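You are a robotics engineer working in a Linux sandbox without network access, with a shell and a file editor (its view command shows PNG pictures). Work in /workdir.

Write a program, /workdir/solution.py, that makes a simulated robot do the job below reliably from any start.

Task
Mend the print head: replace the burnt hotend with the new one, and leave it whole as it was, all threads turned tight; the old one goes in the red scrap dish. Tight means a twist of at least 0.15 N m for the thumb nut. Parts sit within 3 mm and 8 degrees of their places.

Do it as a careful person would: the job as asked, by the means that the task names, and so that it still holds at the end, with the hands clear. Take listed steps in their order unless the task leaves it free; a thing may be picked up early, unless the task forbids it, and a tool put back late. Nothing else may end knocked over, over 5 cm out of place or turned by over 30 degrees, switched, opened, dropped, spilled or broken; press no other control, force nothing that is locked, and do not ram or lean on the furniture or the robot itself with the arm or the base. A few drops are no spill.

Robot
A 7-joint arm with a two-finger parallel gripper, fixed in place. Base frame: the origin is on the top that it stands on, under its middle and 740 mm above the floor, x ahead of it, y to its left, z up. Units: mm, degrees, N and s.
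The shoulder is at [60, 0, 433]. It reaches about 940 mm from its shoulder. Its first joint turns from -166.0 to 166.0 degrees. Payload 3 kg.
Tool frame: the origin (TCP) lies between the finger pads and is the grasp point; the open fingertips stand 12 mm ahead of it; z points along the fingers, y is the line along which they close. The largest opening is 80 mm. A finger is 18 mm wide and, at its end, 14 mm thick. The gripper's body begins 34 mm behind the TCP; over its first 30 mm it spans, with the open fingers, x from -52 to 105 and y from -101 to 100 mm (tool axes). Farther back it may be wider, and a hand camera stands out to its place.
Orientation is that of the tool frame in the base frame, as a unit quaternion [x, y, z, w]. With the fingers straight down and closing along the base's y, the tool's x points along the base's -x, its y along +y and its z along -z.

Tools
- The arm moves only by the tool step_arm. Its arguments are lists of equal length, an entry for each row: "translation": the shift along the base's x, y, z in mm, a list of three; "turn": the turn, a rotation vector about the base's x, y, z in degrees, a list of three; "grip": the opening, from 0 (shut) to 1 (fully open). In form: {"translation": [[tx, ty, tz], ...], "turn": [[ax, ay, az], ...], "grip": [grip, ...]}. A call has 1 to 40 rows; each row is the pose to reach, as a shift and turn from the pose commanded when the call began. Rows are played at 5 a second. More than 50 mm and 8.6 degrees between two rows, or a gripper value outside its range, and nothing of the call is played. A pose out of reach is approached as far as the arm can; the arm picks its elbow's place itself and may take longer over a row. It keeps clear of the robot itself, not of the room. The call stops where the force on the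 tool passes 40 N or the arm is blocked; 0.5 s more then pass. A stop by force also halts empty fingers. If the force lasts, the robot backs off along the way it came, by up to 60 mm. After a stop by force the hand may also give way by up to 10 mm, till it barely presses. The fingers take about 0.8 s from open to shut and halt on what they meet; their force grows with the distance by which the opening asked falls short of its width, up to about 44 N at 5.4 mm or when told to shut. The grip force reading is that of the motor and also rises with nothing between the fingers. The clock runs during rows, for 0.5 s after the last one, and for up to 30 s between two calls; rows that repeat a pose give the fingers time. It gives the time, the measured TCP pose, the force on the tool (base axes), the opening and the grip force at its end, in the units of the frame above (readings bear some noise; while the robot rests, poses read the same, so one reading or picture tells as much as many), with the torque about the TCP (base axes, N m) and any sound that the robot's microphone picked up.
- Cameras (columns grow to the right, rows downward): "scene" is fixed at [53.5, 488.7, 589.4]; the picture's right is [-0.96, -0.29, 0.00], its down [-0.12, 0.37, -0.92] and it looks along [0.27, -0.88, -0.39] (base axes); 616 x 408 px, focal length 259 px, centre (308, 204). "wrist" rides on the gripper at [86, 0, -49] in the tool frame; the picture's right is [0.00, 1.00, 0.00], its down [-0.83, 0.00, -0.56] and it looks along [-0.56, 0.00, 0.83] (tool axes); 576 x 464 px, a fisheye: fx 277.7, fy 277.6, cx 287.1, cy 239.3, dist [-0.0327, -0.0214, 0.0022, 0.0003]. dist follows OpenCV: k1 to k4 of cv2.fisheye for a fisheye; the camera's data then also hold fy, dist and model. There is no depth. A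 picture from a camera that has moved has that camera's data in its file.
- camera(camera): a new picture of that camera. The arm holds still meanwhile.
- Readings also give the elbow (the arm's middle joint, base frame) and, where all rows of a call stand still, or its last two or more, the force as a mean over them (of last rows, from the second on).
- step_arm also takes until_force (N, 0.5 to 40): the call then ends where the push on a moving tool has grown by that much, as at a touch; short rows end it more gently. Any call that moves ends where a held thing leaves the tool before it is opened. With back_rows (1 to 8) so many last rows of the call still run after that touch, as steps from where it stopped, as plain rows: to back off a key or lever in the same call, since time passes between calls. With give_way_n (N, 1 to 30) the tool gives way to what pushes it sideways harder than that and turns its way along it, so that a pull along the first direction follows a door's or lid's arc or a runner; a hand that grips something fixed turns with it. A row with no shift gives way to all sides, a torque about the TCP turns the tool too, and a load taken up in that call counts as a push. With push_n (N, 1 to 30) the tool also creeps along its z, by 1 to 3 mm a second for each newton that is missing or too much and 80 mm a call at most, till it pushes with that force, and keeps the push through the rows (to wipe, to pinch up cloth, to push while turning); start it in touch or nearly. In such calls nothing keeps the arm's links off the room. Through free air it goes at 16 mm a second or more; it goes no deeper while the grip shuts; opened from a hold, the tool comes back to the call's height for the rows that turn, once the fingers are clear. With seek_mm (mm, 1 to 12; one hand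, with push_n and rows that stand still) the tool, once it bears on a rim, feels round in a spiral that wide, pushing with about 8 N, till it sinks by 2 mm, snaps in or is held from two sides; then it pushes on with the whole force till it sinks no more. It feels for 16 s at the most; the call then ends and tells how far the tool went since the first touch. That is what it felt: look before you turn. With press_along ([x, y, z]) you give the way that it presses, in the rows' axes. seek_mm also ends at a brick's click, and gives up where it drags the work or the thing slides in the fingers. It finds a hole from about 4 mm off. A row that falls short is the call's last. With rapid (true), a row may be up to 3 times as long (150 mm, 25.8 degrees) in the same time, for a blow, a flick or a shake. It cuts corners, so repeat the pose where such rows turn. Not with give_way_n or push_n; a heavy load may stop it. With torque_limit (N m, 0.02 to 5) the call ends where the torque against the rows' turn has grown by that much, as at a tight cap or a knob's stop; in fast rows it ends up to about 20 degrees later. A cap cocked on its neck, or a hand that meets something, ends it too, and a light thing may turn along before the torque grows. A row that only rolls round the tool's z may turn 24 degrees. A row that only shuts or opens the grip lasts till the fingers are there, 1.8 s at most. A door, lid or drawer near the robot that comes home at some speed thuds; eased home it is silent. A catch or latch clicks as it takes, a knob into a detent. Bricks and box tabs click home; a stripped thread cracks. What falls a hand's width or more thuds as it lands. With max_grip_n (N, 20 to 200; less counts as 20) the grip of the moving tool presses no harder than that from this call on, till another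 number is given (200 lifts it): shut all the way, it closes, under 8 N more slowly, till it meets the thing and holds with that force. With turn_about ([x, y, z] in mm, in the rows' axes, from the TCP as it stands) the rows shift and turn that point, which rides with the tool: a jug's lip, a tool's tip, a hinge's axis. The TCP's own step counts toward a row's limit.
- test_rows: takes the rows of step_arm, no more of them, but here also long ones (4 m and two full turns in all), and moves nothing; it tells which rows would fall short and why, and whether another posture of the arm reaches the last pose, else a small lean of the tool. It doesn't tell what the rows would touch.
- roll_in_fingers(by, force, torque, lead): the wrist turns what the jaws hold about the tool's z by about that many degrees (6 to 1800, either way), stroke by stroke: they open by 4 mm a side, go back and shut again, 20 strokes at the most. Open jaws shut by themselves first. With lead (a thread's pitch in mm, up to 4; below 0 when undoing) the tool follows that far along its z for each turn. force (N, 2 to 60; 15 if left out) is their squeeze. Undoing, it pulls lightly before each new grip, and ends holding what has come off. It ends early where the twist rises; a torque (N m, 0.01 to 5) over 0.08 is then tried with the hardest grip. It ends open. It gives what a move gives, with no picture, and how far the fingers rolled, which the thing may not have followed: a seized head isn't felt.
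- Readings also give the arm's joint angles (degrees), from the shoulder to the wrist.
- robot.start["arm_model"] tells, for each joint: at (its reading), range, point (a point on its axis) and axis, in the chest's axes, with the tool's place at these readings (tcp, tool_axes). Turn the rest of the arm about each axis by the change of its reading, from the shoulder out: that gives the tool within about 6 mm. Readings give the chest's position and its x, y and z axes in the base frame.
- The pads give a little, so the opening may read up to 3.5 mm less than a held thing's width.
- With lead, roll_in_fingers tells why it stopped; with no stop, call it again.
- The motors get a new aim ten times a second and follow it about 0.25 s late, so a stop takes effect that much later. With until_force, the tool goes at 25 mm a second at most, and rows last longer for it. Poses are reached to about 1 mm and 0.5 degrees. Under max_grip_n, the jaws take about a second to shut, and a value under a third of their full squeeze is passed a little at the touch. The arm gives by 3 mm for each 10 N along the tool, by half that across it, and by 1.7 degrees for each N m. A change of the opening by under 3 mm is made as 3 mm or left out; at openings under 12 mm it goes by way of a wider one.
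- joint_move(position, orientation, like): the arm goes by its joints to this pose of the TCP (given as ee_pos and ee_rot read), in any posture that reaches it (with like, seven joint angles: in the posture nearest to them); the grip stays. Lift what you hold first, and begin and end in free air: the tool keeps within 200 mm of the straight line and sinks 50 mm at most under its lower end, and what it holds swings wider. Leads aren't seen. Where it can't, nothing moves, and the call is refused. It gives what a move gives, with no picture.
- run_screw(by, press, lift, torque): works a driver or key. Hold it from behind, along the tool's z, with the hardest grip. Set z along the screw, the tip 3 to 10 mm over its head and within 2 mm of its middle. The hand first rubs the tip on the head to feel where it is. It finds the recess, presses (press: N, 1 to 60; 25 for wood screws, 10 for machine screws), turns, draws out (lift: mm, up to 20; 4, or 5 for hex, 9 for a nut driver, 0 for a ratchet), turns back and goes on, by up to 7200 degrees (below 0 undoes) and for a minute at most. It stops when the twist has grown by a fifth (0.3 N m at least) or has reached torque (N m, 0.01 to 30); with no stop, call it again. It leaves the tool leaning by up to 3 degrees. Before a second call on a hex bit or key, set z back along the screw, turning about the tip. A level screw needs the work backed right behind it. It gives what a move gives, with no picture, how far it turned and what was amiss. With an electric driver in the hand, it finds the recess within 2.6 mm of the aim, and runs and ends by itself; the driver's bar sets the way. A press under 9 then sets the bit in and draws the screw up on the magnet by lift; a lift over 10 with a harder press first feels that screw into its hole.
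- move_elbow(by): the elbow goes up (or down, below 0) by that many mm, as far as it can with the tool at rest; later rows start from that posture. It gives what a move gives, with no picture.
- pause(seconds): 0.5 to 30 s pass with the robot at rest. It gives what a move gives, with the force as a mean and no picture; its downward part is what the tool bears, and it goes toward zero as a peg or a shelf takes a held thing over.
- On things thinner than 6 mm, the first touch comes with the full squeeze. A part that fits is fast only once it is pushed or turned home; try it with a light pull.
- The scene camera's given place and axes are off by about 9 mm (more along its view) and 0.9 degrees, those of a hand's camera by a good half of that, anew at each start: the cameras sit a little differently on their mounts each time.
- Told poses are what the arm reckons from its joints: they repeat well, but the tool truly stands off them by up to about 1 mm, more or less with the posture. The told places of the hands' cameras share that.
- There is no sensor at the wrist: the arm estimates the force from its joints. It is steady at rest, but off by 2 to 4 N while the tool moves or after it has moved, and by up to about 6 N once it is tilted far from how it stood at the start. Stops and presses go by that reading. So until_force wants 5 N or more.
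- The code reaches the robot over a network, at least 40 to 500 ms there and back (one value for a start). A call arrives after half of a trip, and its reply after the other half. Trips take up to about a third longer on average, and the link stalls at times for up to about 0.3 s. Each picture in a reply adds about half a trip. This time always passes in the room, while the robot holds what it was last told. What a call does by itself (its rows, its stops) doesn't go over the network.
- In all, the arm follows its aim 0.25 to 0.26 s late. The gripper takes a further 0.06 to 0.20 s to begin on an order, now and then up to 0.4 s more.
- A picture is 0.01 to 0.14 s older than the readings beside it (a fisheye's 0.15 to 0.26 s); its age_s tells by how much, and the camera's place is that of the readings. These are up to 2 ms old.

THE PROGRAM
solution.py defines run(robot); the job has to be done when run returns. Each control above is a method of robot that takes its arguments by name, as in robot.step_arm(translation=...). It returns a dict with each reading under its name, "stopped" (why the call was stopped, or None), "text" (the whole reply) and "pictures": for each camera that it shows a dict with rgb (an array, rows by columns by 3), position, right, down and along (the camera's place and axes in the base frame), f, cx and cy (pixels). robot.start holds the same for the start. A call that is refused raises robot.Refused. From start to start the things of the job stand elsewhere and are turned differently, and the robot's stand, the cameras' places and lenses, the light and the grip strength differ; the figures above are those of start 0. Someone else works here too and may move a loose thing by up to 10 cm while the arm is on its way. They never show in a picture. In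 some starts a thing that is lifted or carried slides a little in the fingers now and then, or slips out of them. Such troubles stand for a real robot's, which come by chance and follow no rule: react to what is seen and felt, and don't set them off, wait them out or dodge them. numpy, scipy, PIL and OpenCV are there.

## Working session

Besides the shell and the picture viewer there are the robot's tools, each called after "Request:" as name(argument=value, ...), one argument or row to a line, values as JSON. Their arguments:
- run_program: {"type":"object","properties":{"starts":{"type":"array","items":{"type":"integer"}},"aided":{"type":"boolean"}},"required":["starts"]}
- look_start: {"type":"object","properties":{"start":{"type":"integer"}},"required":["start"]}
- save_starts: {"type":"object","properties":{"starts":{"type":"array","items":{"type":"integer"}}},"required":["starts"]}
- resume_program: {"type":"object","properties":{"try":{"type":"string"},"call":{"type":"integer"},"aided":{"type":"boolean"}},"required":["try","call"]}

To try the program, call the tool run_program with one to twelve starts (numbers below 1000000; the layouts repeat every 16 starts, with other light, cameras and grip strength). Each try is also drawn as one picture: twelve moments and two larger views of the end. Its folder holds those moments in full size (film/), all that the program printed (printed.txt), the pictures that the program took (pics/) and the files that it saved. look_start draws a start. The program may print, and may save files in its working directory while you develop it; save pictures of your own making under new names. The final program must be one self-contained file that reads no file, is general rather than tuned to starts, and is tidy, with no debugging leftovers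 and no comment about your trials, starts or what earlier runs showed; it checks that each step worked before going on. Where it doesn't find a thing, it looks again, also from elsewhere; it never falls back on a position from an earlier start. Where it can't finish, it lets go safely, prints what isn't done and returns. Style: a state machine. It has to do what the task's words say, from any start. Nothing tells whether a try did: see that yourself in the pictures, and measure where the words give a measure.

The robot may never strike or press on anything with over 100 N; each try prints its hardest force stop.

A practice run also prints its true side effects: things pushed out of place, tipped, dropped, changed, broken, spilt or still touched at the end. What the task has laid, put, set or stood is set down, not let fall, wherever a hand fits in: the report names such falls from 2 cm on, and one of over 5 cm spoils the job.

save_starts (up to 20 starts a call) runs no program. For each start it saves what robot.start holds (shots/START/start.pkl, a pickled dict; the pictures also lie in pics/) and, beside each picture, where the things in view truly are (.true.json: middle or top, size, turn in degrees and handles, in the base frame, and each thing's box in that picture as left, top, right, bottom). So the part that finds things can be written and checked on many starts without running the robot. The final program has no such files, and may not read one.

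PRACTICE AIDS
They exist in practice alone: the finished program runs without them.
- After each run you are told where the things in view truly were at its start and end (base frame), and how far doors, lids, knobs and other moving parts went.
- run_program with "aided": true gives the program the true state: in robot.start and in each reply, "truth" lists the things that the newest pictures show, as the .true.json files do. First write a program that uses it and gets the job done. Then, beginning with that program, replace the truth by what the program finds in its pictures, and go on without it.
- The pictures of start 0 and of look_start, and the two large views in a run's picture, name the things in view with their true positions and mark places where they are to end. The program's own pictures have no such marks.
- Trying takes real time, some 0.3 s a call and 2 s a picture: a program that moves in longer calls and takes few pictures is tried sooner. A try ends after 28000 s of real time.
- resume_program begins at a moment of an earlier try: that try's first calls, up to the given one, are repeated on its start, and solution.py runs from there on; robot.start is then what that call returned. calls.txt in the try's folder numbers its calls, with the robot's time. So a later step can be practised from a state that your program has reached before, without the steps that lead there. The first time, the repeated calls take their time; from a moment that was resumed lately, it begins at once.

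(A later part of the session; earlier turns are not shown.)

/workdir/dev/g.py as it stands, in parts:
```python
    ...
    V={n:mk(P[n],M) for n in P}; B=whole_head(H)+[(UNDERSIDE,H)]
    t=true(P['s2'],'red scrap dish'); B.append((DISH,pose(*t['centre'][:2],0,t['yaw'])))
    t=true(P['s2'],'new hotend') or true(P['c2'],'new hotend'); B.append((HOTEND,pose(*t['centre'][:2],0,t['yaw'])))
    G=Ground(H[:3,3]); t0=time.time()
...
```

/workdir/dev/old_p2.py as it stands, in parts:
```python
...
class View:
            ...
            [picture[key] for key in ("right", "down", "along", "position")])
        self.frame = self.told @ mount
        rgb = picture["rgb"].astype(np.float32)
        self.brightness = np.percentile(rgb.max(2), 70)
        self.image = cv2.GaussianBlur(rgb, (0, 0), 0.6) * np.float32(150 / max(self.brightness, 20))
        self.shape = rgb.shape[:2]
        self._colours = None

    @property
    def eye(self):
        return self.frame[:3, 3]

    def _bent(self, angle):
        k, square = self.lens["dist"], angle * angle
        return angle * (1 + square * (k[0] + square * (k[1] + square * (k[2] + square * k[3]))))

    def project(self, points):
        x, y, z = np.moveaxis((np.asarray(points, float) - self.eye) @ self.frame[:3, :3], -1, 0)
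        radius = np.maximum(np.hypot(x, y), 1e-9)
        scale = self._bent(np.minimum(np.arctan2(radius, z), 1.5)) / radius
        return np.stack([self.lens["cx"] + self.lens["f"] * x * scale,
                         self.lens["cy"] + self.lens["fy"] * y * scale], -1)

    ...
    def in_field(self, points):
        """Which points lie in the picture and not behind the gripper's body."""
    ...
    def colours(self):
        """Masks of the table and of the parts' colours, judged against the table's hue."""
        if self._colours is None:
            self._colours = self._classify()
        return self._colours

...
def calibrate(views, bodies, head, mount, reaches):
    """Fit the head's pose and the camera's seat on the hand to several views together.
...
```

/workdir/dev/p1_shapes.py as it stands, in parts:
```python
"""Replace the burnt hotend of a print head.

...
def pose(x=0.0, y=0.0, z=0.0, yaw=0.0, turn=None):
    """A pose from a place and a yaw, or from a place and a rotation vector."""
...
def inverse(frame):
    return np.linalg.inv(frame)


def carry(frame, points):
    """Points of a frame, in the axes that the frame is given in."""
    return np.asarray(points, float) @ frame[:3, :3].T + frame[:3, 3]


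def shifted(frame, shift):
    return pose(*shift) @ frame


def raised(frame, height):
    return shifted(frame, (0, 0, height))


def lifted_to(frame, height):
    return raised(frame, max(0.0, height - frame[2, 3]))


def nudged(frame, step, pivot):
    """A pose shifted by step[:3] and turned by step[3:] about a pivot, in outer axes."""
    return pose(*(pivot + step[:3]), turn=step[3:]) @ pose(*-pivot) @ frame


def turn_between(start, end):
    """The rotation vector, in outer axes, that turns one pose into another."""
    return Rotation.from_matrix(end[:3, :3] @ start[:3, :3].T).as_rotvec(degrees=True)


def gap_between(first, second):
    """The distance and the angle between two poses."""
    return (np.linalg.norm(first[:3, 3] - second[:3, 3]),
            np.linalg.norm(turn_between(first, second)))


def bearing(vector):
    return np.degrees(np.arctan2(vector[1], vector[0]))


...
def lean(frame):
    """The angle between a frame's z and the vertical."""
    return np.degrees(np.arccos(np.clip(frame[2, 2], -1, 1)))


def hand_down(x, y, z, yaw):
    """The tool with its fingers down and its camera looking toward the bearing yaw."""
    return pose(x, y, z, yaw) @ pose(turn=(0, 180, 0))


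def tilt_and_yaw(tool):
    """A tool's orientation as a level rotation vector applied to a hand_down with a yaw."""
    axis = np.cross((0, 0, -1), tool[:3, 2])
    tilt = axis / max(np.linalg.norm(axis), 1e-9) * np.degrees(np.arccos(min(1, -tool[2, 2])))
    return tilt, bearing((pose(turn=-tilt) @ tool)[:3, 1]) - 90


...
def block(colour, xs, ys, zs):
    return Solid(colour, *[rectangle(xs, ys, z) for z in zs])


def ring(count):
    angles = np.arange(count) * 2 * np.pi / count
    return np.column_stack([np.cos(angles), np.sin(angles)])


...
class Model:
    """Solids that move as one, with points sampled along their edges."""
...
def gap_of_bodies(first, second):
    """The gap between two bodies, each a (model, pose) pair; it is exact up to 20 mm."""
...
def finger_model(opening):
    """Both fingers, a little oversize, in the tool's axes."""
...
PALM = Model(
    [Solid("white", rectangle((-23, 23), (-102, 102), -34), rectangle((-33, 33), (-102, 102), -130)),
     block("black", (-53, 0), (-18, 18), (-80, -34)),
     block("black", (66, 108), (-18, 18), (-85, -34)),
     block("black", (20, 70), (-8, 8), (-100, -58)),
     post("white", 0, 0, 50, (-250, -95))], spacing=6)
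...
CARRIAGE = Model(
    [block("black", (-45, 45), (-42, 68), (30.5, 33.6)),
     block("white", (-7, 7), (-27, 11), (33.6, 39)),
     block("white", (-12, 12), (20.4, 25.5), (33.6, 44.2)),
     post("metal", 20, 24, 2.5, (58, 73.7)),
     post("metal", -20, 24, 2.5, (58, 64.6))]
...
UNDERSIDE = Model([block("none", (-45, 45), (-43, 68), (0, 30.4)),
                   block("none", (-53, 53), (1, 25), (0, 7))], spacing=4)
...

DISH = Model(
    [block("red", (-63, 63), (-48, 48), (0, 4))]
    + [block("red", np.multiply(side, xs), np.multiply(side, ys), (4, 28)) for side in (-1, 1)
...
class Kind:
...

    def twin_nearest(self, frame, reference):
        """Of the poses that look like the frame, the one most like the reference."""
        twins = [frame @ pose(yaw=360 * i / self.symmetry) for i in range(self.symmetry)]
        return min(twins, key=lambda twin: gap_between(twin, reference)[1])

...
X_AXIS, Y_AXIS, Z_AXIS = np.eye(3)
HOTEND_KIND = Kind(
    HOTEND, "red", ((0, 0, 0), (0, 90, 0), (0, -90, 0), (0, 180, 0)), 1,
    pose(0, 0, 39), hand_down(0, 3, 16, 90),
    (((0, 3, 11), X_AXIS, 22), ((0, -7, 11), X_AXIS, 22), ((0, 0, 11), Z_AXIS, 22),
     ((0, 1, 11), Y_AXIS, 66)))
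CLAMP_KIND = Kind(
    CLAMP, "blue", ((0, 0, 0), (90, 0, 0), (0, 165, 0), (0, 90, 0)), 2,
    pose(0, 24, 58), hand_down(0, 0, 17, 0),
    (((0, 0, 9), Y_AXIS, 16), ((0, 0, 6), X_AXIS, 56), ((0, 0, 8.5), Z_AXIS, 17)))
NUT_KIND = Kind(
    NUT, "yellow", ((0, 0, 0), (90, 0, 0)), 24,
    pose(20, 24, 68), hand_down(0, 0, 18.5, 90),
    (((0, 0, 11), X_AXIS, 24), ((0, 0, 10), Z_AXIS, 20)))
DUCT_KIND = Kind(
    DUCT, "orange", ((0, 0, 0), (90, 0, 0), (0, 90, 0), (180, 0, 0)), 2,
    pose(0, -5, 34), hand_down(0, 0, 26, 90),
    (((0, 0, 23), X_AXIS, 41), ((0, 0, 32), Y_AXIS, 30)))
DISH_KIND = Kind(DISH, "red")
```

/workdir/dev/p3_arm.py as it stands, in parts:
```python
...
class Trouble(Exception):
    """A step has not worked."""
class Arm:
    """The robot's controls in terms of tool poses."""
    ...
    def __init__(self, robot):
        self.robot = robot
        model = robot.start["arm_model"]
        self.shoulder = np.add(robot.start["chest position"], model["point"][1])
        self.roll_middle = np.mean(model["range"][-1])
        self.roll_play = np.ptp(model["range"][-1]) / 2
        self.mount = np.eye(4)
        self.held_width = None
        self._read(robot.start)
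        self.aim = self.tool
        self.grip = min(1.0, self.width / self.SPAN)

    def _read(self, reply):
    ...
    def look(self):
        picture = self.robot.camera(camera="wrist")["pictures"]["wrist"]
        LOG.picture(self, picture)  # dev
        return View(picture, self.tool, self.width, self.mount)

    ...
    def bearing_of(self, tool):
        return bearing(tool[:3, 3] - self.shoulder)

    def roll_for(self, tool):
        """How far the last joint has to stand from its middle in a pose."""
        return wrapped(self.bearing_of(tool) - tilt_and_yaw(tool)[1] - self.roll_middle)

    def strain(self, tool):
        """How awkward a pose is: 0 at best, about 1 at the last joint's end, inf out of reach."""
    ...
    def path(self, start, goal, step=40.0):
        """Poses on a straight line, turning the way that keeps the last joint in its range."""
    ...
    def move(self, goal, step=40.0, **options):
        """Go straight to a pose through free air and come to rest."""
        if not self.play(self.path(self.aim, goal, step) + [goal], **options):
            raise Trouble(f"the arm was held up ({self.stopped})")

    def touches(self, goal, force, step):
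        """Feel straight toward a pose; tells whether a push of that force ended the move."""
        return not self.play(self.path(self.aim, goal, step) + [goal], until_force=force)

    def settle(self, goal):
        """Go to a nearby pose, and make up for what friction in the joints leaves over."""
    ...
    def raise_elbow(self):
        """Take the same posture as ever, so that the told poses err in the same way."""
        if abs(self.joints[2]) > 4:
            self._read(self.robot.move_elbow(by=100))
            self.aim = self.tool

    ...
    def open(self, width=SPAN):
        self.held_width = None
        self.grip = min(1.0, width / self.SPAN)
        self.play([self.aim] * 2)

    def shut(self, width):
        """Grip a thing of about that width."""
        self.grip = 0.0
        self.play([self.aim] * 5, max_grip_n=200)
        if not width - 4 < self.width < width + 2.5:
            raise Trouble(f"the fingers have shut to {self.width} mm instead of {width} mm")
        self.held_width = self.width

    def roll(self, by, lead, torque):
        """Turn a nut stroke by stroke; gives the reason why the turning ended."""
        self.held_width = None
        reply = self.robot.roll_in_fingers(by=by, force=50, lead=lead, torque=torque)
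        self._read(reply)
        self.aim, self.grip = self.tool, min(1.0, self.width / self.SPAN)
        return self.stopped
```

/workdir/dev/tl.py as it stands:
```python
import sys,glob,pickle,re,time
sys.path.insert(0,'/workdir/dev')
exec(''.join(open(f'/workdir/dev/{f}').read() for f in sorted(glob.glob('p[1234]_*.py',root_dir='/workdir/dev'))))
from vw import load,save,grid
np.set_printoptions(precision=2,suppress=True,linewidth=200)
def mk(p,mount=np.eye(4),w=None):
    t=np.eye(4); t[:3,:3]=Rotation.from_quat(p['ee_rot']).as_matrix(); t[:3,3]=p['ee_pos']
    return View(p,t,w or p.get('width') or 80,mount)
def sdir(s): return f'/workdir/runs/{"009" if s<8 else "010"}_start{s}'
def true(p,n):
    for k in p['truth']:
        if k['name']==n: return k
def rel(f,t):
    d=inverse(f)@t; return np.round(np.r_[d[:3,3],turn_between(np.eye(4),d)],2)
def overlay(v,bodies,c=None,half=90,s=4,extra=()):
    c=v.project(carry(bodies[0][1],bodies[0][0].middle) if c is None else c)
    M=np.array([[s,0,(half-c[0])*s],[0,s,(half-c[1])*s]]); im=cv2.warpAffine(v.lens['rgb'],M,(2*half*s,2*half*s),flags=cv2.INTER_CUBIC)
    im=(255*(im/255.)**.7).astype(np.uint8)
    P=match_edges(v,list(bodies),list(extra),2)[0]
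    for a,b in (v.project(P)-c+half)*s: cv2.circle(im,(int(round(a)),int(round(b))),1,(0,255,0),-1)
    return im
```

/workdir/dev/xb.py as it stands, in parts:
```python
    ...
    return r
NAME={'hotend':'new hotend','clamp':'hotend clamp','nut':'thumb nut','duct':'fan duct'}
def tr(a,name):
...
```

```bash
cd /workdir; for r in 018 015; do echo == $r; cut -c1-190 runs/${r}_start14/printed.txt | head -24; done; tail -22 runs/018_start14/solution.py | cut -c1-220; tail -5 runs/006_start14/printed.txt | cut -c1-400
```

```text
== 018
start [20.17 24.53 94.3 ] -29.7 J7 57.6 F [0.2, 1.2, -1.4] M 0.0 w 33.9 None [-136.0] []
roll [20.37 23.73 89.6 ] -29.4 J7 55.4 F [0.8, 2.4, 0.2] M -0.03 w 35.8 None [45.0] ['fingers rolled: 540.0']
roll [19.67 24.23 89.4 ] -30.3 J7 54.8 F [0.2, 1.8, 0.0] M 0.07 w 36.1 None [-135.0] ['fingers rolled: 540.0']
roll [20.17 23.83 90.  ] -30.4 J7 54.8 F [0.1, 1.0, -1.0] M 0.01 w 35.8 None [45.0] ['fingers rolled: 540.0']
roll [20.27 23.83 91.4 ] -39.6 J7 61.8 F [0.9, 1.7, 0.2] M 0.03 w 35.8 the twist at the wrist rose to the torque asked for [-25.0] ['fingers rolled: 392.0']
roll 0.3 [19.87 23.63 90.1 ] 78.6 J7 -26.7 F [0.6, 2.2, 0.5] M -0.04 w 36.7 the twist at the wrist rose to the torque asked for [-26.0] ['fingers rolled: 1.0']
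roll 0.3 [20.07 24.23 91.  ] 76.9 J7 -25.6 F [1.1, 1.5, 0.4] M 0.05 w 36.7 the twist at the wrist rose to the torque asked for [-28.0] ['fingers rolled: 2.0']
roll 0.4 [20.07 23.83 90.8 ] -14.7 J7 42.4 F [0.6, 0.9, -0.3] M 0.02 w 37.0 None [-38.0] ['fingers rolled: 90.0']
roll 0.4 [20.07 23.53 90.8 ] 63.1 J7 -14.8 F [-1.4, 2.2, 0.2] M -0.06 w 35.8 the twist at the wrist rose to the torque asked for [-38.0] ['fingers rolled: 22.0']
roll 0.5 [20.87 23.63 90.3 ] 0.2 J7 31.4 F [-0.4, 2.4, -0.3] M 0.1 w 35.8 None [-40.0] ['fingers rolled: 90.0']
roll 0.5 [20.67 23.73 90.2 ] 0.2 J7 31.7 F [-0.6, 2.2, -0.8] M -0.01 w 35.8 None [-41.0] ['fingers rolled: 90.0']
roll 0.65 [20.37 24.13 89.9 ] -0.1 J7 32.4 F [0.6, 1.4, 0.7] M 0.0 w 35.8 None [-43.0] ['fingers rolled: 90.0']
roll 0.8 [20.37 23.73 91.2 ] -0.2 J7 32.4 F [0.8, 3.0, -0.5] M 0.02 w 35.8 None [-44.0] ['fingers rolled: 90.0']
roll 1.0 [20.77 23.93 90.4 ] 0.2 J7 32.3 F [-0.3, 2.3, -0.1] M 0.0 w 35.8 None [-45.0] ['fingers rolled: 90.0']
roll 1.5 [20.37 23.93 90.1 ] 0.0 J7 32.3 F [-1.0, 1.3, -1.0] M 0.08 w 35.8 None [-46.0] ['fingers rolled: 90.0']
== 015
start [20.17 24.53 94.7 ] 90 J7 -31.7 F [0.2, 1.2, -1.2] M [0.03, -0.11, -0.08] w 22.7 None [470.0, 268.0, 83.0] 0 [73.0, 93.0] []
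press [20.17 24.53 94.7 ] 90 J7 -31.7 F [-0.6, 0.5, 1.9] M [0.02, -0.09, -0.09] w 22.7 None [470.0, 268.0, 83.0] 0 [73.0, 93.0] []
turn [20.57 23.73 94.4 ] -30 J7 57.6 F [3.0, 0.9, 2.0] M [0.02, -0.18, 0.05] w 22.7 None [470.0, 268.0, 83.0] 0 [73.0, 93.0] []
pull [20.57 23.83 94.4 ] -30 J7 57.5 F [3.6, 0.4, -4.6] M [0.07, -0.23, 0.04] w 22.7 None [470.0, 268.0, 83.0] 0 [73.0, 93.0] []
open [20.07 24.73 94.3 ] -30 J7 57.6 F [0.2, 1.1, -1.5] M [0.06, -0.14, -0.01] w 33.9 None [470.0, 268.0, 83.0] 0 [73.0, 93.0] []
roll [20.17 24.03 92.  ] 43 J7 -38.2 F [-0.3, 1.5, -0.6] M [-0.07, -0.19, -0.07] w 36.7 None [470.0, 268.0, 82.0] 0 [72.0, 92.0] ['fingers rolled: 360.0']
roll [20.47 23.63 90.7 ] -20 J7 25.9 F [0.0, 2.7, -1.2] M [-0.21, -0.18, -0.09] w 37.5 None [470.0, 268.0, 81.0] 0 [71.0, 91.0] ['fingers rolled: 360.0']
roll [19.97 23.43 88.6 ] 42 J7 -36.0 F [0.8, 3.5, -0.4] M [-0.27, -0.01, 0.03] w 37.8 None [470.0, 268.0, 80.0] 0 [70.0, 90.0] ['fingers rolled: 360.0']
roll [20.07 23.83 88.3 ] -20 J7 27.4 F [1.0, 1.8, -0.1] M [-0.07, -0.14, 0.05] w 37.5 None [470.0, 268.0, 80.0] 0 [70.0, 90.0] ['fingers rolled: 360.0']
roll [19.97 23.43 87.9 ] 46 J7 -23.8 F [-0.2, 0.4, -1.6] M [0.14, -0.07, 0.08] w 37.8 None [470.0, 268.0, 79.0] 0 [69.0, 89.0] ['fingers rolled: 360.0']
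roll [20.07 23.83 88.7 ] -39 J7 46.2 F [-1.0, 2.0, -0.2] M [-0.01, -0.29, 0.12] w 37.0 the twist at the wrist rose to the torque asked for [470.0, 268.0, 78.0] 0 [68.0, 88.0] ['fingers rolle
clock: 1058.4
ee_pos: [470.5, 267.1, 88.7]
ee_rot: [0.333, 0.943, 0.0, 0.001]
ft_force: [-1.0, 2.0, -0.2]
mean force: [-1.02, 2.09, 0.0]
moment: [-0.01, -0.29, 0.12]
width: 37.0
grip_force: 0.0
joint angles: [54.7, 34.9, -16.0, 133.1, 35.2, 15.7, 46.2]
elbow: [221.0, 187.9, 646.9]
chest position: [0.0, -0.2, 433.0]
chest axes: [[1.0, 0.0, 0.0], [0.0, 1.0, 0.0], [0.0, 0.0, 1.0]]
stops so far: 1, the hardest at 52 N
    r=a.go(c,step=1,hold=1); out.append(where(r))
    r=a.go(a.p-[0,0,low+deep],step=1,hold=1,until_force=12); out.append(where(r))
    print(off,*out,r['ft_force'],(r['stopped'] or '')[:20],*tr(a,name))
    if up: a.go(a.p+[0,0,top+deep+3],step=5)
def straight(a,name,G,off,top,deep=2,up=True,force=8,step=1):
    S=H@pose(*off[:2],0)@SEAT[name]@pose(0,0,0,off[2]); t=S@G; where=lambda r:rel(T(r)@inverse(G),H@SEAT[name])[[0,1,2,5]]
    settle(a,raised(t,top)); r=a.go(a.p-[0,0,top+deep],step=step,hold=1,until_force=force)
    print(name,off,where(r),r['ft_force'],(r['stopped'] or '')[:18],*tr(a,name),[l for l in r['text'].split('\n') if 'sound' in l or 'click' in l])
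    if up: a.go([*a.p[:2],t[2,3]+top+2],step=5)
    return r
def run(robot):
    a=Arm(robot); a.quiet=1; a.g=.42
    def say(tag,r): 
        a.last=r; print(tag,rel(T(r))[:3],round(hand_yaw(T(r)),1),'J7',r['joint angles'][6],'F',r['ft_force'],'M',r['moment'][2],'w',r['width'],r['stopped'],[k['yaw'] for k in robot.camera(camera='wrist')['truth'] if k['
    r=robot.pause(seconds=.5); a.sync(r); say('start',r)
    for i in range(5):
        a.go([*carry(H,(20,24,0))[:2],91.5],hold=1)
        r=robot.roll_in_fingers(by=540,force=50,lead=.8,torque=.3); a.sync(r); a.g=r['width']/80; say('roll',r)
        if r['stopped']: break
    for tq in (.3,.3,.4,.4,.5,.5,.65,.8,1.,1.5):
        a.go([*carry(H,(20,24,0))[:2],90.5],down(90),hold=1)
        r=robot.roll_in_fingers(by=90,force=50,lead=.8,torque=tq); a.sync(r); a.g=r['width']/80; say(f'roll {tq}',r)
chest axes: [[1.0, 0.0, 0.0], [0.0, 1.0, 0.0], [0.0, 0.0, 1.0]]
fingers rolled: -180.0
strokes: 2
stopped: it has come off its thread and is still held
[{'name': 'hotend clamp', 'centre': [450.0, 268.0, 67.0], 'size': [56.0, 16.0, 17.0], 'yaw': 0.0, 'tilt': 0, 'foot_top_z': [58.0, 75.0]}, {'name': 'thumb nut', 'centre': [470.0, 267.0, 88.0], 'size': [24.0, 24.0, 20.0], 'yaw': 165.0, 'tilt': 0, 'foot_top_z': [78.0, 98.0]}]
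```

```bash
cd /workdir/dev; df -h /workdir | tail -1; ls ../runs/007_start14/pics | head -4; cat ../runs/007_start14/pics/$(ls ../runs/007_start14/pics | grep json | head -1); cat > p4_job.py <<'E'


# ---------------------------------------------------------------- planning grips

TILTS = (0, -10, 10, -20, 20, -30, 30, -40, 40, -48, 48)


def cheapest(options, extra_cost):
    """The best of some (cost, option) pairs, given a further cost that is slow to work out."""
    best, least = None, np.inf
    for cost, option in sorted(options, key=lambda pair: pair[0]):
        if cost >= least:
            break
        cost += extra_cost(option)
        if cost < least:
            best, least = option, cost
    return best


@dataclass
class Grip:
    """A pose of the tool on a thing, with the thing's width there and the opening beforehand."""

    tool: np.ndarray
    width: float
    opening: float


def grips_on(kind, frame):
    """The ways to take a thing as it lies, as (cost, grip) pairs.

    The usual grip is the cheapest; then come those from which it is most easily stood upright.
    """
    for twin in range(kind.symmetry):
        own = frame @ pose(yaw=360 * twin / kind.symmetry)
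        tools = []
        if lean(own) < 25:
            tools.append((0.5 * (twin > 0 and kind.symmetry == 2), own @ kind.grip, kind.width))
        for rank, (point, direction, width) in enumerate(kind.pinches):
            across = own[:3, :3] @ direction
            if abs(across[2]) > 0.45:
                continue
            ahead = (across[2] * across - Z_AXIS) / np.sqrt(1 - across[2] ** 2)
            for side, tilt, back in itertools.product((1, -1), TILTS, (2, 6)):
                tool = pose(*carry(own, point))
                tool[:3, :3] = np.column_stack([np.cross(side * across, ahead), side * across, ahead])
                tool = tool @ pose(turn=(0, tilt, 0)) @ pose(z=-back)
                askew = 180 - lean(inverse(tool) @ own)
                tools.append((3 + 0.2 * rank + 0.05 * back + askew / 20 + abs(tilt) / 100, tool, width))
        for cost, tool, width in tools:
            yield cost, Grip(tool, width, min(width + 16, Arm.SPAN))
            yield cost + 0.6, Grip(tool, width, width + 8)


def spiral(pitch, count):
    """Level shifts on a triangular grid, the shortest first."""
    shifts = [pitch * np.array([a + b / 2, b * 0.866, 0])
              for a, b in itertools.product(range(-3, 4), repeat=2)]
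    return sorted(shifts, key=lambda shift: (round(np.linalg.norm(shift), 2), bearing(shift)))[:count]


# ---------------------------------------------------------------- the job

class State(enum.Enum):
    """The job's states. Each is a method of Job that gives the next state."""

    FIND_HEAD = "find_head"
    MEASURE_HEAD = "measure_head"
    SURVEY = "survey"
    CHOOSE = "choose"
    TAKE_OFF = "take_off"
    PICK_UP = "pick_up"
    LIFT = "lift"
    PARK = "park"
    DISCARD = "discard"
    INSERT = "insert"
    TIGHTEN = "tighten"
    VERIFY = "verify"
    INSPECT = "inspect"
    RECOVER = "recover"
    DONE = "done"
    FAILED = "failed"


class Place(enum.Enum):
    SEAT = "on its seat"
    ASKEW = "on the head, but not in place"
    LOOSE = "lying loose"
    DISH = "in the scrap dish"


@dataclass(eq=False)
class Thing:
    """What is known of one thing at present."""

    name: str
    kind: Kind
    place: Place
    frame: np.ndarray = None        # its pose when last seen
    seat: np.ndarray = None         # its pose on the head, as seen from its grip

    @property
    def body(self):
        return self.kind.model, self.frame


class Job:
    """Strips the head down to the hotend, swaps that, and builds the head up again."""

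    CRUISE = 130.0          # at this height of the TCP a held part clears the head
    HIGH = 340.0            # at this height the hand clears all that is on the table
    HOVER = 50.0            # from this far back the hand looks at what it is about to take
    NUT_HEIGHT = 92.0       # the TCP turns the nut here, with the fingertips clear of the clamp
    PITCH = 0.8             # of the nut's thread
    PATIENCE = 6            # how often the work on one part may go wrong

    def __init__(self, robot):
        self.arm = Arm(robot)
        self.old = Thing("burnt hotend", HOTEND_KIND, Place.SEAT)
        self.new = Thing("new hotend", HOTEND_KIND, Place.LOOSE)
        self.clamp = Thing("clamp", CLAMP_KIND, Place.SEAT)
        self.nut = Thing("thumb nut", NUT_KIND, Place.SEAT)
        self.duct = Thing("fan duct", DUCT_KIND, Place.SEAT)
        self.dish = Thing("scrap dish", DISH_KIND, Place.LOOSE)
        self.stack = [self.new, self.clamp, self.nut, self.duct]
        self.head = self.ground = None
        self.views = []
        self.part = None            # the part in work
        self.purpose = None         # the state in which it is to be put down
        self.hold = None            # its pose in the tool's axes, while it is held
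        self.setbacks = collections.Counter()

    def run(self):
        state = State.FIND_HEAD
        while state not in (State.DONE, State.FAILED):
            LOG.state(self, state)  # dev
            try:
                state = getattr(self, state.value)()
            except (Trouble, self.arm.robot.Refused) as trouble:
                print(f"{self.part.name if self.part else 'print head'}, {state.value}: {trouble}")
                self.setbacks[self.part] += 1
                state = State.RECOVER if self.setbacks[self.part] < self.PATIENCE else State.FAILED
                state = LOG.trouble(self, state)  # dev
        if state is State.FAILED:
            self.give_up()
        else:
            print("Done: the new hotend is in, the head is whole, the burnt one is in the dish.")

    # -------- getting about

    def bodies(self, without=None):
        """The (model, pose) pairs of all that is known."""
        things = [thing for thing in (self.old, self.dish, *self.stack)
                  if thing is not without and thing.frame is not None]
        return [(CARRIAGE, self.head), (UNDERSIDE, self.head)] + [thing.body for thing in things]

    def over_head(self, x, y, z, yaw):
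        return self.head @ hand_down(x, y, z, yaw)

    def clearance(self, tool, opening, bodies):
        """The least room round the hand, less what its bulkier parts should keep to spare."""
        gaps = []
        for model, spare in ((finger_model(round(opening)), 0), (PALM, 3)):
            points = carry(tool, model.points)
            gaps += [points[:, 2].min() - spare if spare or points[:, 2].min() < 2 else np.inf,
                     self.ground.gap(points) - spare - 5]
            gaps += [gap_of_bodies((model, tool), body) - spare for body in bodies]
        return min(gaps)

    def crowding(self, tools, opening, bodies):
        """A cost for the hand's nearness to other things in some poses; inf where it would touch."""
        cost = 0.0
        for tool in tools:
            gap = self.clearance(tool, opening, bodies)
            if gap < 1:
                return np.inf
            cost = max(cost, 0.3 * (6 - gap))
        return cost

    def effort(self, tool):
        """A cost for going to a pose and being there."""
        return self.arm.strain(tool) + abs(self.arm.roll_for(tool) - self.arm.roll_for(self.arm.tool)) / 300

    def go(self, goal):
        """Go up, across and down to a pose; where room is short, turn in front of the head."""
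        arm = self.arm
        arm.aim = arm.tool
        start, end = lifted_to(arm.aim, self.CRUISE), lifted_to(goal, self.CRUISE)
        stops = [start, end, goal]
        if self.ground and min(self.ground.gap(carry(tool, PALM.corners))
                               for tool in arm.path(start, end)) < 15:
            front = carry(self.head, (0, -60, max(start[2, 3], end[2, 3])))
            stops[1:1] = [shifted(tool, front - tool[:3, 3]) for tool in (start, end)]
        for stop in stops:
            if max(gap_between(arm.aim, stop)) > 0.01:
                arm.move(stop, step=25 if min(stop[2, 3], arm.aim[2, 3]) < self.CRUISE - 1 else 40)
        if goal[2, 3] > 0:
            arm.raise_elbow()

    def look_from(self, tool):
        self.go(tool)
        return self.arm.look()

    def viewpoints(self, point, height, without):
        """Poses from which the hand can look at a point, the best first, from various sides."""
        bodies = self.bodies(without)
        targets = point + np.column_stack([25 * ring(8), np.zeros(8)])
        options = []
        for yaw, ahead in itertools.product(range(0, 360, 30), (20, 70)):
            tool = shifted(pose(yaw=yaw) @ hand_down(ahead, 0, height, 0), (*point[:2], 0))
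            hidden = behind(targets, carry(tool, self.arm.lens), bodies).mean()
            if self.ground.gap(carry(tool, PALM.corners)) > 15:
                options.append((self.effort(tool) + 4 * hidden + ahead / 300, tool))
        while options and min(cost for cost, _ in options) < np.inf:
            best = min(options, key=lambda option: option[0])[1]
            yield best
            options = [option for option in options if gap_between(option[1], best)[1] > 70]

    # -------- finding things

    def sight(self, thing, view):
        """Look for a thing in a view, and note its pose if it is plainly there."""
        sighting = spot(view, thing.kind, self.bodies(thing), expected=thing.frame)
        LOG.sighting(thing, sighting)  # dev
        if not (sighting and sighting.sure):
            return False
        thing.frame = (sighting.frame if thing.frame is None
                       else thing.kind.twin_nearest(sighting.frame, thing.frame))
        return True

    def search(self, thing):
        """Find a thing: near its last place, and failing that all round the head."""
        looks = []
        if thing.frame is not None:
            middle = carry(thing.frame, thing.kind.model.middle)
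            looks += [(middle, 170 if thing is self.dish else self.CRUISE), (middle, 240)]
        looks += [(carry(self.head, (x, y, 10)), 240) for x, y in (
            (0, 90), (-200, 40), (200, 40), (0, -170), (-220, -170), (220, -170))]
        for point, height in looks:
            for tool in itertools.islice(self.viewpoints(point, height, thing), 2):
                view = self.look_from(tool)
                if self.sight(thing, view):
                    if self.hold is None:
                        self.ground.add(view, self.bodies())
                    return view
        raise Trouble(f"the {thing.name} is not to be seen")

    def measure_hold(self):
        """Find out from a picture how the part sits in the fingers by now."""
        view = self.arm.look()
        sighting = fit_held(view, self.part.kind, view.tool @ self.hold, self.bodies(self.part))
        LOG.held(self, view, sighting)  # dev
        if sighting.sure:
            self.hold = inverse(view.tool) @ sighting.frame
        return sighting.sure

    # -------- states: taking stock

    def find_head(self):
        """Look over the table from high up, sweeping outward from where the hand is."""
        arm = self.arm
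        arm.move(lifted_to(arm.aim, self.HIGH))
        arm.open()
        first = np.clip(arm.bearing_of(arm.tool), -60, 60)
        for turn in (0, 55, -55, 110, -110):
            if abs(first + turn) > 130:
                continue
            view = self.look_from(
                pose(*arm.shoulder[:2], 0, first + turn) @ hand_down(370, 0, self.HIGH, 0))
            self.head = spot_head(view)
            if self.head is not None:
                return State.MEASURE_HEAD
        raise Trouble("it is not to be seen" if view.brightness > 10 else "the pictures are black")

    def measure_head(self):
        """Fit the head, and the camera's seat on the hand, to pictures from five sides."""
        views = [self.look_from(self.over_head(0, -70, 260, 90))]
        self.head = spot_head(views[0])
        if self.head is None:
            raise Trouble("it is not where it seemed to be")
        for place in ((0, -10, 180, 90), (15, -5, 118, 20), (0, 10, 118, 90), (-15, -5, 118, 160)):
            views.append(self.look_from(self.over_head(*place)))
        self.head, self.arm.mount, supports = calibrate(views, self.head)
        LOG.head(self, supports)  # dev
        if np.mean(supports) < 0.35:
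            raise Trouble("its pictures do not agree with each other")
        for thing in (self.old, self.clamp, self.nut, self.duct):
            thing.frame = self.head @ thing.kind.seat
        self.views, self.ground = views, Ground(self.head[:3, 3])
        return State.SURVEY

    def survey(self):
        """Map the table, and make sure that the dish and the new hotend are there."""
        missing = [thing for thing in (self.dish, self.new)
                   if not any(self.sight(thing, view) for view in self.views)]
        for view in self.views:
            self.ground.add(view, self.bodies())
        for thing in missing:
            self.search(thing)
        return State.CHOOSE

    def choose(self):
        """Pick the next part to move: first what is in the way, then the lowest one missing."""
        missing = [part for part in self.stack if part.place is not Place.SEAT]
        if not missing and self.old.place is Place.DISH:
            self.part = None
            return State.INSPECT
        covering = self.stack[self.stack.index(missing[0]) + 1:] if missing else []
        in_the_way = [part for part in covering if part.place in (Place.SEAT, Place.ASKEW)]
        in_the_way.sort(key=lambda part: part.place is Place.ASKEW)
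        if in_the_way:
            self.part, self.purpose = in_the_way[-1], State.PARK
        elif self.old.place is not Place.DISH:
            self.part, self.purpose = self.old, State.DISCARD
        else:
            self.part, self.purpose = missing[0], State.INSERT
        return State.TAKE_OFF if self.part.place is Place.SEAT else State.PICK_UP

    # -------- states: taking a part

    def reach_for(self, grip):
        """From the hovering pose, feel the open fingers down to a grip."""
        self.arm.open(grip.opening)
        if self.arm.touches(grip.tool @ pose(z=-2), 9, step=5):
            raise Trouble("the fingers have met something on their way")
        self.arm.settle(grip.tool)

    def take_off(self):
        """Take hold of a part on its seat, and note just how it sits."""
        arm, part, kind = self.arm, self.part, self.part.kind
        tool = part.frame @ kind.grip
        if part is self.nut:
            tool = lifted_to(tool, self.NUT_HEIGHT)
        self.go(raised(tool, 30))
        self.reach_for(Grip(tool, kind.width, kind.width + 16))
        if part.seat is None and part is not self.old:
            sighting = best_fit([arm.look()], kind, [part.frame], FIRM, self.bodies(part), tool[:3, :3])
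            LOG.seat(self, sighting)  # dev
            part.seat = sighting.frame if sighting.sure else part.frame
        if part is self.nut:
            self.unscrew()
        self.hold = inverse(tool) @ part.frame
        arm.shut(kind.width)
        LOG.gripped(self)  # dev
        return State.LIFT

    def unscrew(self):
        arm = self.arm
        for turns in range(0, 12, 2):
            ended = arm.roll(-720, -self.PITCH, torque=0.6)
            if "come off" in ended:
                return
            arm.move(shifted(arm.aim, carry(self.nut.frame, (0, 0, 0)) * (1, 1, 0)
                             + (0, 0, self.NUT_HEIGHT + (turns + 2) * self.PITCH) - arm.aim[:3, 3]))
        raise Trouble("it does not come off its thread")

    def plan_grip(self):
        part, bodies = self.part, self.bodies(self.part)
        grip = cheapest(
            [(cost + self.effort(grip.tool), grip) for cost, grip in grips_on(part.kind, part.frame)],
            lambda grip: self.crowding([grip.tool @ pose(z=-back) for back in (0, 20, self.HOVER)],
                                       grip.opening, bodies))
        if grip is None:
            raise Trouble("the fingers have no room to take it")
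        return grip

    def pick_up(self):
        """Find a loose part, look at it from close by until it stays put, and grip it."""
        arm, part = self.arm, self.part
        arm.open()
        self.search(part)
        for _ in range(4):
            before = part.frame
            view = self.look_from(self.plan_grip().tool @ pose(z=-self.HOVER))
            if not self.sight(part, view):
                self.search(part)
            elif max(gap_between(before, part.frame)) < 8:
                break
        else:
            raise Trouble("it looks different each time")
        grip = self.plan_grip()
        self.go(grip.tool @ pose(z=-self.HOVER)) if max(gap_between(arm.aim, grip.tool @ pose(z=-self.HOVER))) > 10 else arm.move(grip.tool @ pose(z=-self.HOVER))
        self.reach_for(grip)
        self.hold = inverse(arm.tool) @ part.frame
        arm.shut(grip.width)
        LOG.gripped(self)  # dev
        return State.LIFT

    def lift(self):
        """Draw the part straight up, slowly till it is free."""
        arm = self.arm
        self.part.place = Place.LOOSE
        arm.move(raised(arm.aim, 20), step=4)
        arm.move(lifted_to(arm.aim, self.CRUISE), step=25)
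        return self.purpose

    # -------- states: putting a part down

    def plan_set_down(self, spots, level, bodies, cost_of):
        """The best pose of the tool for standing the part on one of some (cost, place) spots."""
        kind, opening = self.part.kind, min(self.arm.width + 12, Arm.SPAN)
        options = []
        for tilt, yaw in itertools.product(TILTS, range(0, 360, 15)):
            tool = hand_down(0, 0, 0, bearing(self.head[:3, 0]) + yaw) @ pose(turn=(0, tilt, 0))
            middle = carry(tool @ self.hold, kind.model.middle)
            bottom = carry(tool @ self.hold, kind.model.corners)[:, 2].min()
            tool = shifted(tool, (-middle[0], -middle[1], level - bottom))
            if carry(tool, PALM.corners)[:, 2].min() > level + 4:
                options += [(cost + self.effort(at) + cost_of(at @ self.hold), at)
                            for cost, at in ((cost, shifted(tool, (*xy, 0))) for cost, xy in spots)]

        def crowding(tool):
            body = kind.model, raised(tool @ self.hold, 4)
            if min(gap_of_bodies(body, other) for other in bodies) < 3:
                return np.inf
            return self.crowding([tool, raised(tool, 30)], opening, bodies)

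        tool = cheapest(options, crowding)
        if tool is None:
            raise Trouble("there is no room to put it down")
        return tool

    def set_down(self, tool):
        """Lower the part till it stands, let go and draw back."""
        arm = self.arm
        self.go(raised(tool, 25))
        if not arm.touches(raised(tool, -8), 6, step=2) or arm.tool[2, 3] > tool[2, 3] + 12:
            raise Trouble("it has not come down where it should")
        LOG.down(self, tool)  # dev
        self.let_go()

    def let_go(self):
        arm = self.arm
        self.part.frame, self.hold = arm.tool @ self.hold, None
        arm.open(arm.width + 12)
        arm.move(arm.aim @ pose(z=-30), step=10)

    def park(self):
        """Stand the part on bare table in front of the head, as upright as the hold allows."""
        arm, kind = self.arm, self.part.kind
        bodies = self.bodies(self.part)
        places = [carry(self.head, (x, y, 0)) for x in range(-200, 201, 40) for y in range(-240, -110, 40)]
        places = [place for place in places if self.ground.room(place) > 50 and all(
            model.distance(carry(inverse(frame), [place + (0, 0, 10)]))[0] > 55 for model, frame in bodies)]
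        places.sort(key=lambda place: np.linalg.norm(place - self.head[:3, 3]))

        def cost_of(frame):
            upright = pose(*frame[:3, 3], bearing(frame[:3, 0]))
            return lean(frame) / 8 + min(arm.strain(upright @ kind.grip), 2) + 0.3 * (
                gap_between(upright, self.head)[1] / 90 if kind.symmetry < 24 else 0)

        while places:
            tool = self.plan_set_down([(i / 10, place[:2]) for i, place in enumerate(places[:6])],
                                      0, bodies, cost_of)
            place = carry(tool @ self.hold, kind.model.middle) * (1, 1, 0)
            view = self.look_from(lifted_to(tool, self.CRUISE))
            if is_bare(view, place, [(kind.model, view.tool @ self.hold)]):
                self.set_down(tool)
                return State.CHOOSE
            places = [other for other in places if np.linalg.norm(other - place) > 50]
        raise Trouble("there is no bare place for it")

    def discard(self):
        """Lay the burnt hotend in the dish, once that is seen from right above."""
        self.search(self.dish)
        for _ in range(4):
            before = self.dish.frame
            spots = [(np.hypot(x, y) / 40, carry(before, (x, y, 0))[:2])
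                     for x in (-36, -18, 0, 18, 36) for y in (-22, -11, 0, 11, 22)]
            tool = self.plan_set_down(spots, DISH_FLOOR, self.bodies(self.old),
                                      lambda frame: abs(frame[2, 1]) * 5)
            view = self.look_from(lifted_to(tool, self.CRUISE))
            if not self.sight(self.dish, view):
                self.search(self.dish)
            elif max(gap_between(before, self.dish.frame)) < 4:
                self.set_down(tool)
                self.old.place = Place.DISH
                return State.CHOOSE
        raise Trouble("the dish looks different each time")

    # -------- states: building up

    def insert(self):
        """Bring the part to its seat. If it sits badly in the fingers, take it anew first."""
        arm, part, kind = self.arm, self.part, self.part.kind
        seat = self.head @ kind.seat if part.seat is None else part.seat
        usual = inverse(kind.grip)
        self.hold = kind.twin_nearest(self.hold, usual)
        if gap_between(self.hold, usual)[1] < 12:
            self.go(raised(seat @ kind.grip, 40))
            if self.measure_hold():
                distance, angle = gap_between(self.hold, usual)
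                if distance < 4 and angle < 6:
                    return self.seat_part(seat @ inverse(self.hold))
        return State.PARK

    def seat_part(self, goal):
        part = self.part
        {self.new: self.seat_hotend, self.clamp: self.seat_clamp,
         self.nut: self.start_nut, self.duct: self.seat_duct}[part](goal)
        LOG.seated(self, goal)  # dev
        part.place = Place.ASKEW
        if part is self.nut:
            self.hold = None
            self.arm.open(self.arm.width + 12)
            return State.TIGHTEN
        self.let_go()
        return State.VERIFY

    def height_over(self, goal):
        return self.arm.tool[2, 3] - goal[2, 3]

    def lower_past(self, rim, depth, goals):
        """Try the goals in turn till the part sinks past a rim that high over its seat."""
        arm = self.arm
        for goal in goals:
            arm.settle(raised(goal, rim + 2.5))
            arm.touches(raised(arm.aim, -depth - 4), 7, step=1)
            LOG.tried(self, goal)  # dev
            if self.height_over(goal) < rim - depth / 2:
                return shifted(goal, (arm.tool - goal)[:3, 3] * (1, 1, 0))
        raise Trouble("it does not go in")

    def seat_hotend(self, goal):
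        """Feel for the rib with the hotend's neck, centre the neck on it and lower it."""
        arm, along = self.arm, self.head[:3, 1]
        for shift in (0, 3, -3):
            start = shifted(goal, shift * along)
            arm.settle(raised(start, 8))
            arm.move(raised(arm.aim, -4.8), step=1, until_force=15)
            middle, walls = arm.aim, []
            for side in (1, -1, 1):
                arm.move(shifted(middle, 2.5 * side * along), step=0.7)
                walls.append((arm.tool - start)[:3, 3] @ along)
            LOG.walls(self, start, walls)  # dev
            centre = np.mean(walls[1:]) * along
            arm.move(shifted(middle, centre), step=1)
            if walls[2] - walls[1] < 2.2 and self.height_over(goal) < 4.4:
                arm.touches(raised(arm.aim, -5), 12, step=1)
                if self.height_over(goal) < 1.5:
                    return
        raise Trouble("its neck does not find the rib")

    def seat_clamp(self, goal):
        """Thread the clamp on the stud, then swing it about that till the pin goes in."""
        goal = self.lower_past(15.3, 3, [shifted(goal, shift) for shift in spiral(1.1, 13)])
        stud = carry(self.head, NUT_KIND.seat[:3, 3])
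        goal = self.lower_past(6.6, 3, [nudged(goal, np.array([0, 0, 0, 0, 0, turn]), stud)
                                        for turn in (0, -2, 2, -4, 4)])
        self.arm.touches(raised(goal, -4), 10, step=1)
        if self.height_over(goal) > 1.5:
            raise Trouble("it does not go all the way down")

    def start_nut(self, goal):
        """Press the nut on the stud and turn it a little, till the thread holds a light pull."""
        arm = self.arm
        for shift in spiral(1.2, 13):
            arm.settle(raised(shifted(goal, shift), 10))
            arm.touches(raised(arm.aim, -9), 7, step=1)
            LOG.tried(self, goal)  # dev
            arm.move(raised(arm.tool, -1.5))
            arm.move(nudged(arm.aim, np.array([0, 0, -0.3, 0, 0, -120]), (arm.aim @ self.hold)[:3, 3]))
            pressed = arm.tool
            arm.move(raised(arm.aim, 4.5), step=1)
            LOG.note("pull", self.height_over(pressed), self.height_over(goal), arm.force)  # dev
            if self.height_over(pressed) < 1.3:
                arm.move(pressed)
                return
            arm.move(raised(arm.aim, 5))
        raise Trouble("its thread does not take")

    def seat_duct(self, goal):
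        """Lower the duct between its guides and press it till it snaps home."""
        arm = self.arm
        goal = self.lower_past(3.8, 2.4, [shifted(goal, shift) for shift in spiral(0.9, 13)])
        rest = arm.tool
        for depth in (7, 9, 11):
            arm.move(raised(rest, -depth), step=1)
            LOG.note("press", self.height_over(rest), self.height_over(goal), arm.force)  # dev
            if self.height_over(goal) < 0.2:
                break
        arm.move(raised(arm.tool, -1), step=2)

    def tighten(self):
        """Run the nut down till the twist rises, and try that a second time."""
        arm, tight = self.arm, 0
        stud = self.nut.seat[:3, 3] * (1, 1, 0) + (0, 0, self.NUT_HEIGHT + 0.5)
        for _ in range(12):
            arm.move(shifted(arm.aim, stud - arm.aim[:3, 3]))
            ended = arm.roll(360, self.PITCH, torque=0.3)
            tight = tight + 1 if "rose to the torque" in ended else 0
            if tight == 2:
                self.nut.frame = self.nut.seat
                return State.VERIFY
        raise Trouble("it does not get tight")

    # -------- states: checking

    def head_views(self):
        self.go(lifted_to(self.arm.aim, self.CRUISE))
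        self.arm.open()
        return [self.look_from(self.over_head(*place)) for place in ((0, 10, 118, 90), (15, 0, 118, 10))]

    def check_seat(self, part, views):
        """Measure a part on the head, and note whether it sits right."""
        seat = self.head @ part.kind.seat
        sighting = fit_loose(views, part.kind, seat, self.bodies(part))
        distance, angle = gap_between(part.kind.twin_nearest(sighting.frame, seat), seat)
        LOG.checked(self, part, sighting)  # dev
        if sighting.sure and distance < 1.8 and (angle < 4 or part is self.nut):
            part.place, part.frame = Place.SEAT, seat
        else:
            part.place, part.frame = Place.ASKEW, sighting.frame
            raise Trouble(f"the {part.name} does not sit right")

    def verify(self):
        self.check_seat(self.part, self.head_views())
        return State.CHOOSE

    def inspect(self):
        """Take the hand away."""
        self.go(self.over_head(0, -90, 240, 90))
        return State.DONE

    # -------- states: when something has gone wrong

    def recover(self):
        return State.FAILED

    def give_up(self):
        """Say what is left undone."""
        for thing in (self.old, *self.stack):
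            if thing.place is not (Place.DISH if thing is self.old else Place.SEAT):
                print(f"Not done: the {thing.name} is {thing.place.value}.")


def run(robot):
    Job(robot).run()
E
cat > log.py <<'E'


class Log:
    def __init__(s):
        import pickle, time
        s.pk = pickle; s.events = []; s.n = 0; s.job = None; s.calls = 0; s.truth = None; s.clock = 0; s.file = None
        np.set_printoptions(precision=2, suppress=True, linewidth=200)
    def out(s, *a):
        if s.file is None: s.file = open("log.txt", "w")
        print(*a, file=s.file, flush=True)
    def rel(s, f, t):
        d = inverse(f) @ t; return np.round(np.r_[d[:3, 3], turn_between(np.eye(4), d)], 2)
    def note(s, *a): s.out("   ", *[round(x, 2) if isinstance(x, float) else x for x in a])
    def call(s, arm, r):
        s.calls += 1; s.clock = r.get("clock")
        snd = [l for l in r["text"].split("\n") if l.startswith("sound") or "rolled" in l]
        h = s.job.head if s.job and s.job.head is not None else np.eye(4)
        s.out("        .", s.calls - 1, s.clock, carry(inverse(h), arm.tool[:3, 3]).round(1), "yaw", round(tilt_and_yaw(inverse(h) @ arm.tool)[1]), "J3", arm.joints[2], "J7", arm.joints[6], "F", arm.force, "w", arm.width, arm.stopped[:90], *snd)
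        if any(l.startswith("sound") for l in snd): s.note("SOUND", *snd)
    def picture(s, arm, p):
        s.calls += 1; s.n += 1
        d = {k: v for k, v in p.items() if k != "rgb"}
        s.events.append(dict(lens=d, tool=arm.tool, width=arm.width, mount=arm.mount, call=s.calls - 1, head=s.job.head, hold=s.job.hold, part=s.job.part and s.job.part.name, state=s.st,
                             things={t.name: (t.frame, t.place.name, t.seat) for t in (s.job.old, s.job.dish, *s.job.stack)}))
        s.pk.dump(s.events, open("events.pkl", "wb")); s.out("      pic", s.n - 1, "call", s.calls - 1)
    def state(s, job, st):
        s.job = job; s.st = st.value; s.out(st.value, job.part.name if job.part else "", "call", s.calls - 1, "t", s.clock)
    def trouble(s, job, st):
        import traceback
        s.out("TROUBLE", traceback.format_exc().strip().split("\n")[-1]); return st
    def sighting(s, t, g):
        s.note("sight", t.name, *((s.rel(s.job.head, g.frame), g.support, g.agreement, "" if g.sure else "UNSURE") if g else ("NONE",)))
    def held(s, job, v, g): s.note("held", job.part.name, s.rel(v.tool @ job.hold, g.frame), "vs usual", s.rel(v.tool @ inverse(job.part.kind.grip), g.frame), g.support, g.agreement, "" if g.sure else "UNSURE")
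    def head(s, job, sup): s.note("head", s.rel(np.eye(4), job.head), "mount", s.rel(np.eye(4), job.arm.mount), np.array(sup))
    def seat(s, job, g): s.note("seat", job.part.name, s.rel(job.part.frame, g.frame), g.support, g.agreement, "" if g.sure else "UNSURE")
    def gripped(s, job): s.note("gripped", job.part.name, s.rel(job.part.frame, job.arm.tool @ job.hold), job.arm.width, job.arm.force)
    def down(s, job, t): s.note("down", s.rel(job.head, job.arm.tool @ job.hold))
    def where(s, job): return s.rel(job.head @ job.part.kind.seat, job.arm.tool @ job.hold)
    def seated(s, job, goal): s.note("seated", job.part.name, s.where(job), "from goal", s.rel(goal @ job.hold, job.arm.tool @ job.hold), job.arm.force)
    def tried(s, job, goal): s.note("tried", s.rel(job.head @ job.part.kind.seat, goal @ job.hold)[[0, 1, 2, 5]], "->", s.where(job)[[0, 1, 2, 5]], job.arm.force)
    def walls(s, job, start, w): s.note("walls", np.array(w), s.where(job))
    def checked(s, job, p, g): s.note("checked", p.name, s.rel(job.head @ p.kind.seat, g.frame), g.support, g.agreement, "" if g.sure else "UNSURE")


LOG = Log()
E
cat > build.py <<'E'
import sys,glob,re
src=''.join(open(f).read() for f in sorted(glob.glob('/workdir/dev/p[1-9]_*.py')))
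if 'final' in sys.argv: src=''.join(l for l in src.splitlines(True) if not l.rstrip().endswith('# dev'))
else: src+=open('/workdir/dev/log.py').read()
compile(src,'solution.py','exec'); open('/workdir/solution.py','w').write(src); print(len(src.splitlines()),'lines')
E
python - <<'E'
s=open('p1_shapes.py').read()
s=s.replace('''    def twin_nearest(''','''    @property
    def width(self):
        return self.pinches[0][2]

    def twin_nearest(''')
s=s.replace('''DISH = Model(
    [block("red", (-63, 63), (-48, 48), (0, 4))]''','''DISH_FLOOR = 4.0
DISH = Model(
    [block("red", (-63, 63), (-48, 48), (0, DISH_FLOOR))]''')
open('p1_shapes.py','w').write(s)
s=open('p2_vision.py').read()
s=s.replace('''LOOSE = (4, 4, 4, 8, 8, 8)              # the slack of a thing that may lie any way


def spot(view, kind, others, levels=(0,)):
    """The best sighting of a thing at rest on a surface at one of the levels, or None."""
''','''LOOSE = (4, 4, 4, 8, 8, 8)              # of a thing that may lie any way
FIRM = (1, 1, 0.4, 0.3, 0.3, 0.5)       # of a thing that sits as expected, in the tool's axes
SLID = (3, 1, 3, 1, 8, 1.5)             # of a thing that has slid between the fingers


def fit_loose(views, kind, expected, others):
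    """The sighting of a thing that lies near an expected pose."""
    rough = climb(views, kind, expected, (2, 2, 2, 4, 4, 4), others)
    return best_fit(views, kind, [expected, rough], LOOSE, others)


def fit_held(view, kind, expected, others):
    """The sighting of a thing in the fingers, which may have slid from an expected pose."""
    axes = view.tool[:3, :3]
    firm = best_fit([view], kind, [expected], FIRM, others, axes)
    rough = climb([view], kind, expected, (2, 0, 2, 0, 5, 0), others, axes)
    slid = best_fit([view], kind, [expected, rough], SLID, others, axes)
    LOG.note("firm", LOG.rel(expected, firm.frame), firm.support, firm.agreement, "slid", LOG.rel(expected, slid.frame), slid.support, slid.agreement)  # dev
    return slid if slid.merit > firm.merit + 0.1 else firm


def is_bare(view, place, bodies):
    """Whether a view shows nothing but table round a place, as far as the bodies let it."""
    points = place + np.vstack([np.column_stack([radius * ring(24), np.zeros(24)])
                                for radius in (8, 16, 24, 32, 40, 48)])
    points = points[view.in_field(points) & ~view.hidden(points, bodies)]
    column, row = np.round(view.project(points)).astype(int).T
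    return len(points) > 50 and view.colours["table"][row, column].mean() > 0.93


def spot(view, kind, others, expected=None, levels=(0,)):
    """The best sighting of a thing at rest on a surface at one of the levels, or None."""
''')
s=s.replace('''    return best_fit([view], kind, starts, LEVEL, others) if starts else None
''','''    upright = [start for start in starts if lean(start) < 5]
    sightings = [best_fit([view], kind, group, LEVEL, others)
                 for group in (upright, [start for start in starts if lean(start) >= 5]) if group]
    return max(sightings, key=lambda sighting: sighting.merit + 0.1 * (lean(sighting.frame) < 5),
               default=None)
''')
s=s.replace('''    starts = [climb([view], kind, frame, (3, 3, 0, 0, 0, 6), others)
              for score, frame in guesses[:6] if score > 0.25]
''','''    guesses = guesses[:5] + [guess for guess in guesses[5:] if lean(guess[1]) < 5][:2]
    starts = [climb([view], kind, frame, (3, 3, 0, 0, 0, 6), others)
              for score, frame in guesses if score > 0.25]
''').replace('others, expected=None, levels','others, levels')
open('p2_vision.py','w').write(s)
s=open('p4_job.py').read()
s=s.replace(', expected=thing.frame)',')')
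open('p4_job.py','w').write(s)
s=open('p3_arm.py').read()
s=s.replace('''        self.aim = self.tool
        self.grip = min''','''        self.aim = self.tool
        self.lens = carry(inverse(self.tool), robot.start["pictures"]["wrist"]["position"])
        self.grip = min''')
open('p3_arm.py','w').write(s)
s=open('tl.py').read()
s=s.replace("from vw import","exec(open('/workdir/dev/log.py').read()); LOG.out=lambda *a:None\nfrom vw import")
open('tl.py','w').write(s)
E
python build.py
```

```text
/dev/vda        252G  1.9G   80G   3% /
083_wrist.json
083_wrist.png
095_wrist.json
095_wrist.png
{"position": [469.6, 353.3, 175.3], "right": [1.0, 0.0042, 0.0023], "down": [0.0022, -0.8287, 0.5598], "along": [0.0042, -0.5598, -0.8287], "f": 277.7, "cx": 287.1, "cy": 239.3, "fy": 277.6, "dist": [-0.0327, -0.0214, 0.0022, 0.0003], "model": "fisheye", "age_s": 0.219}1611 lines
```

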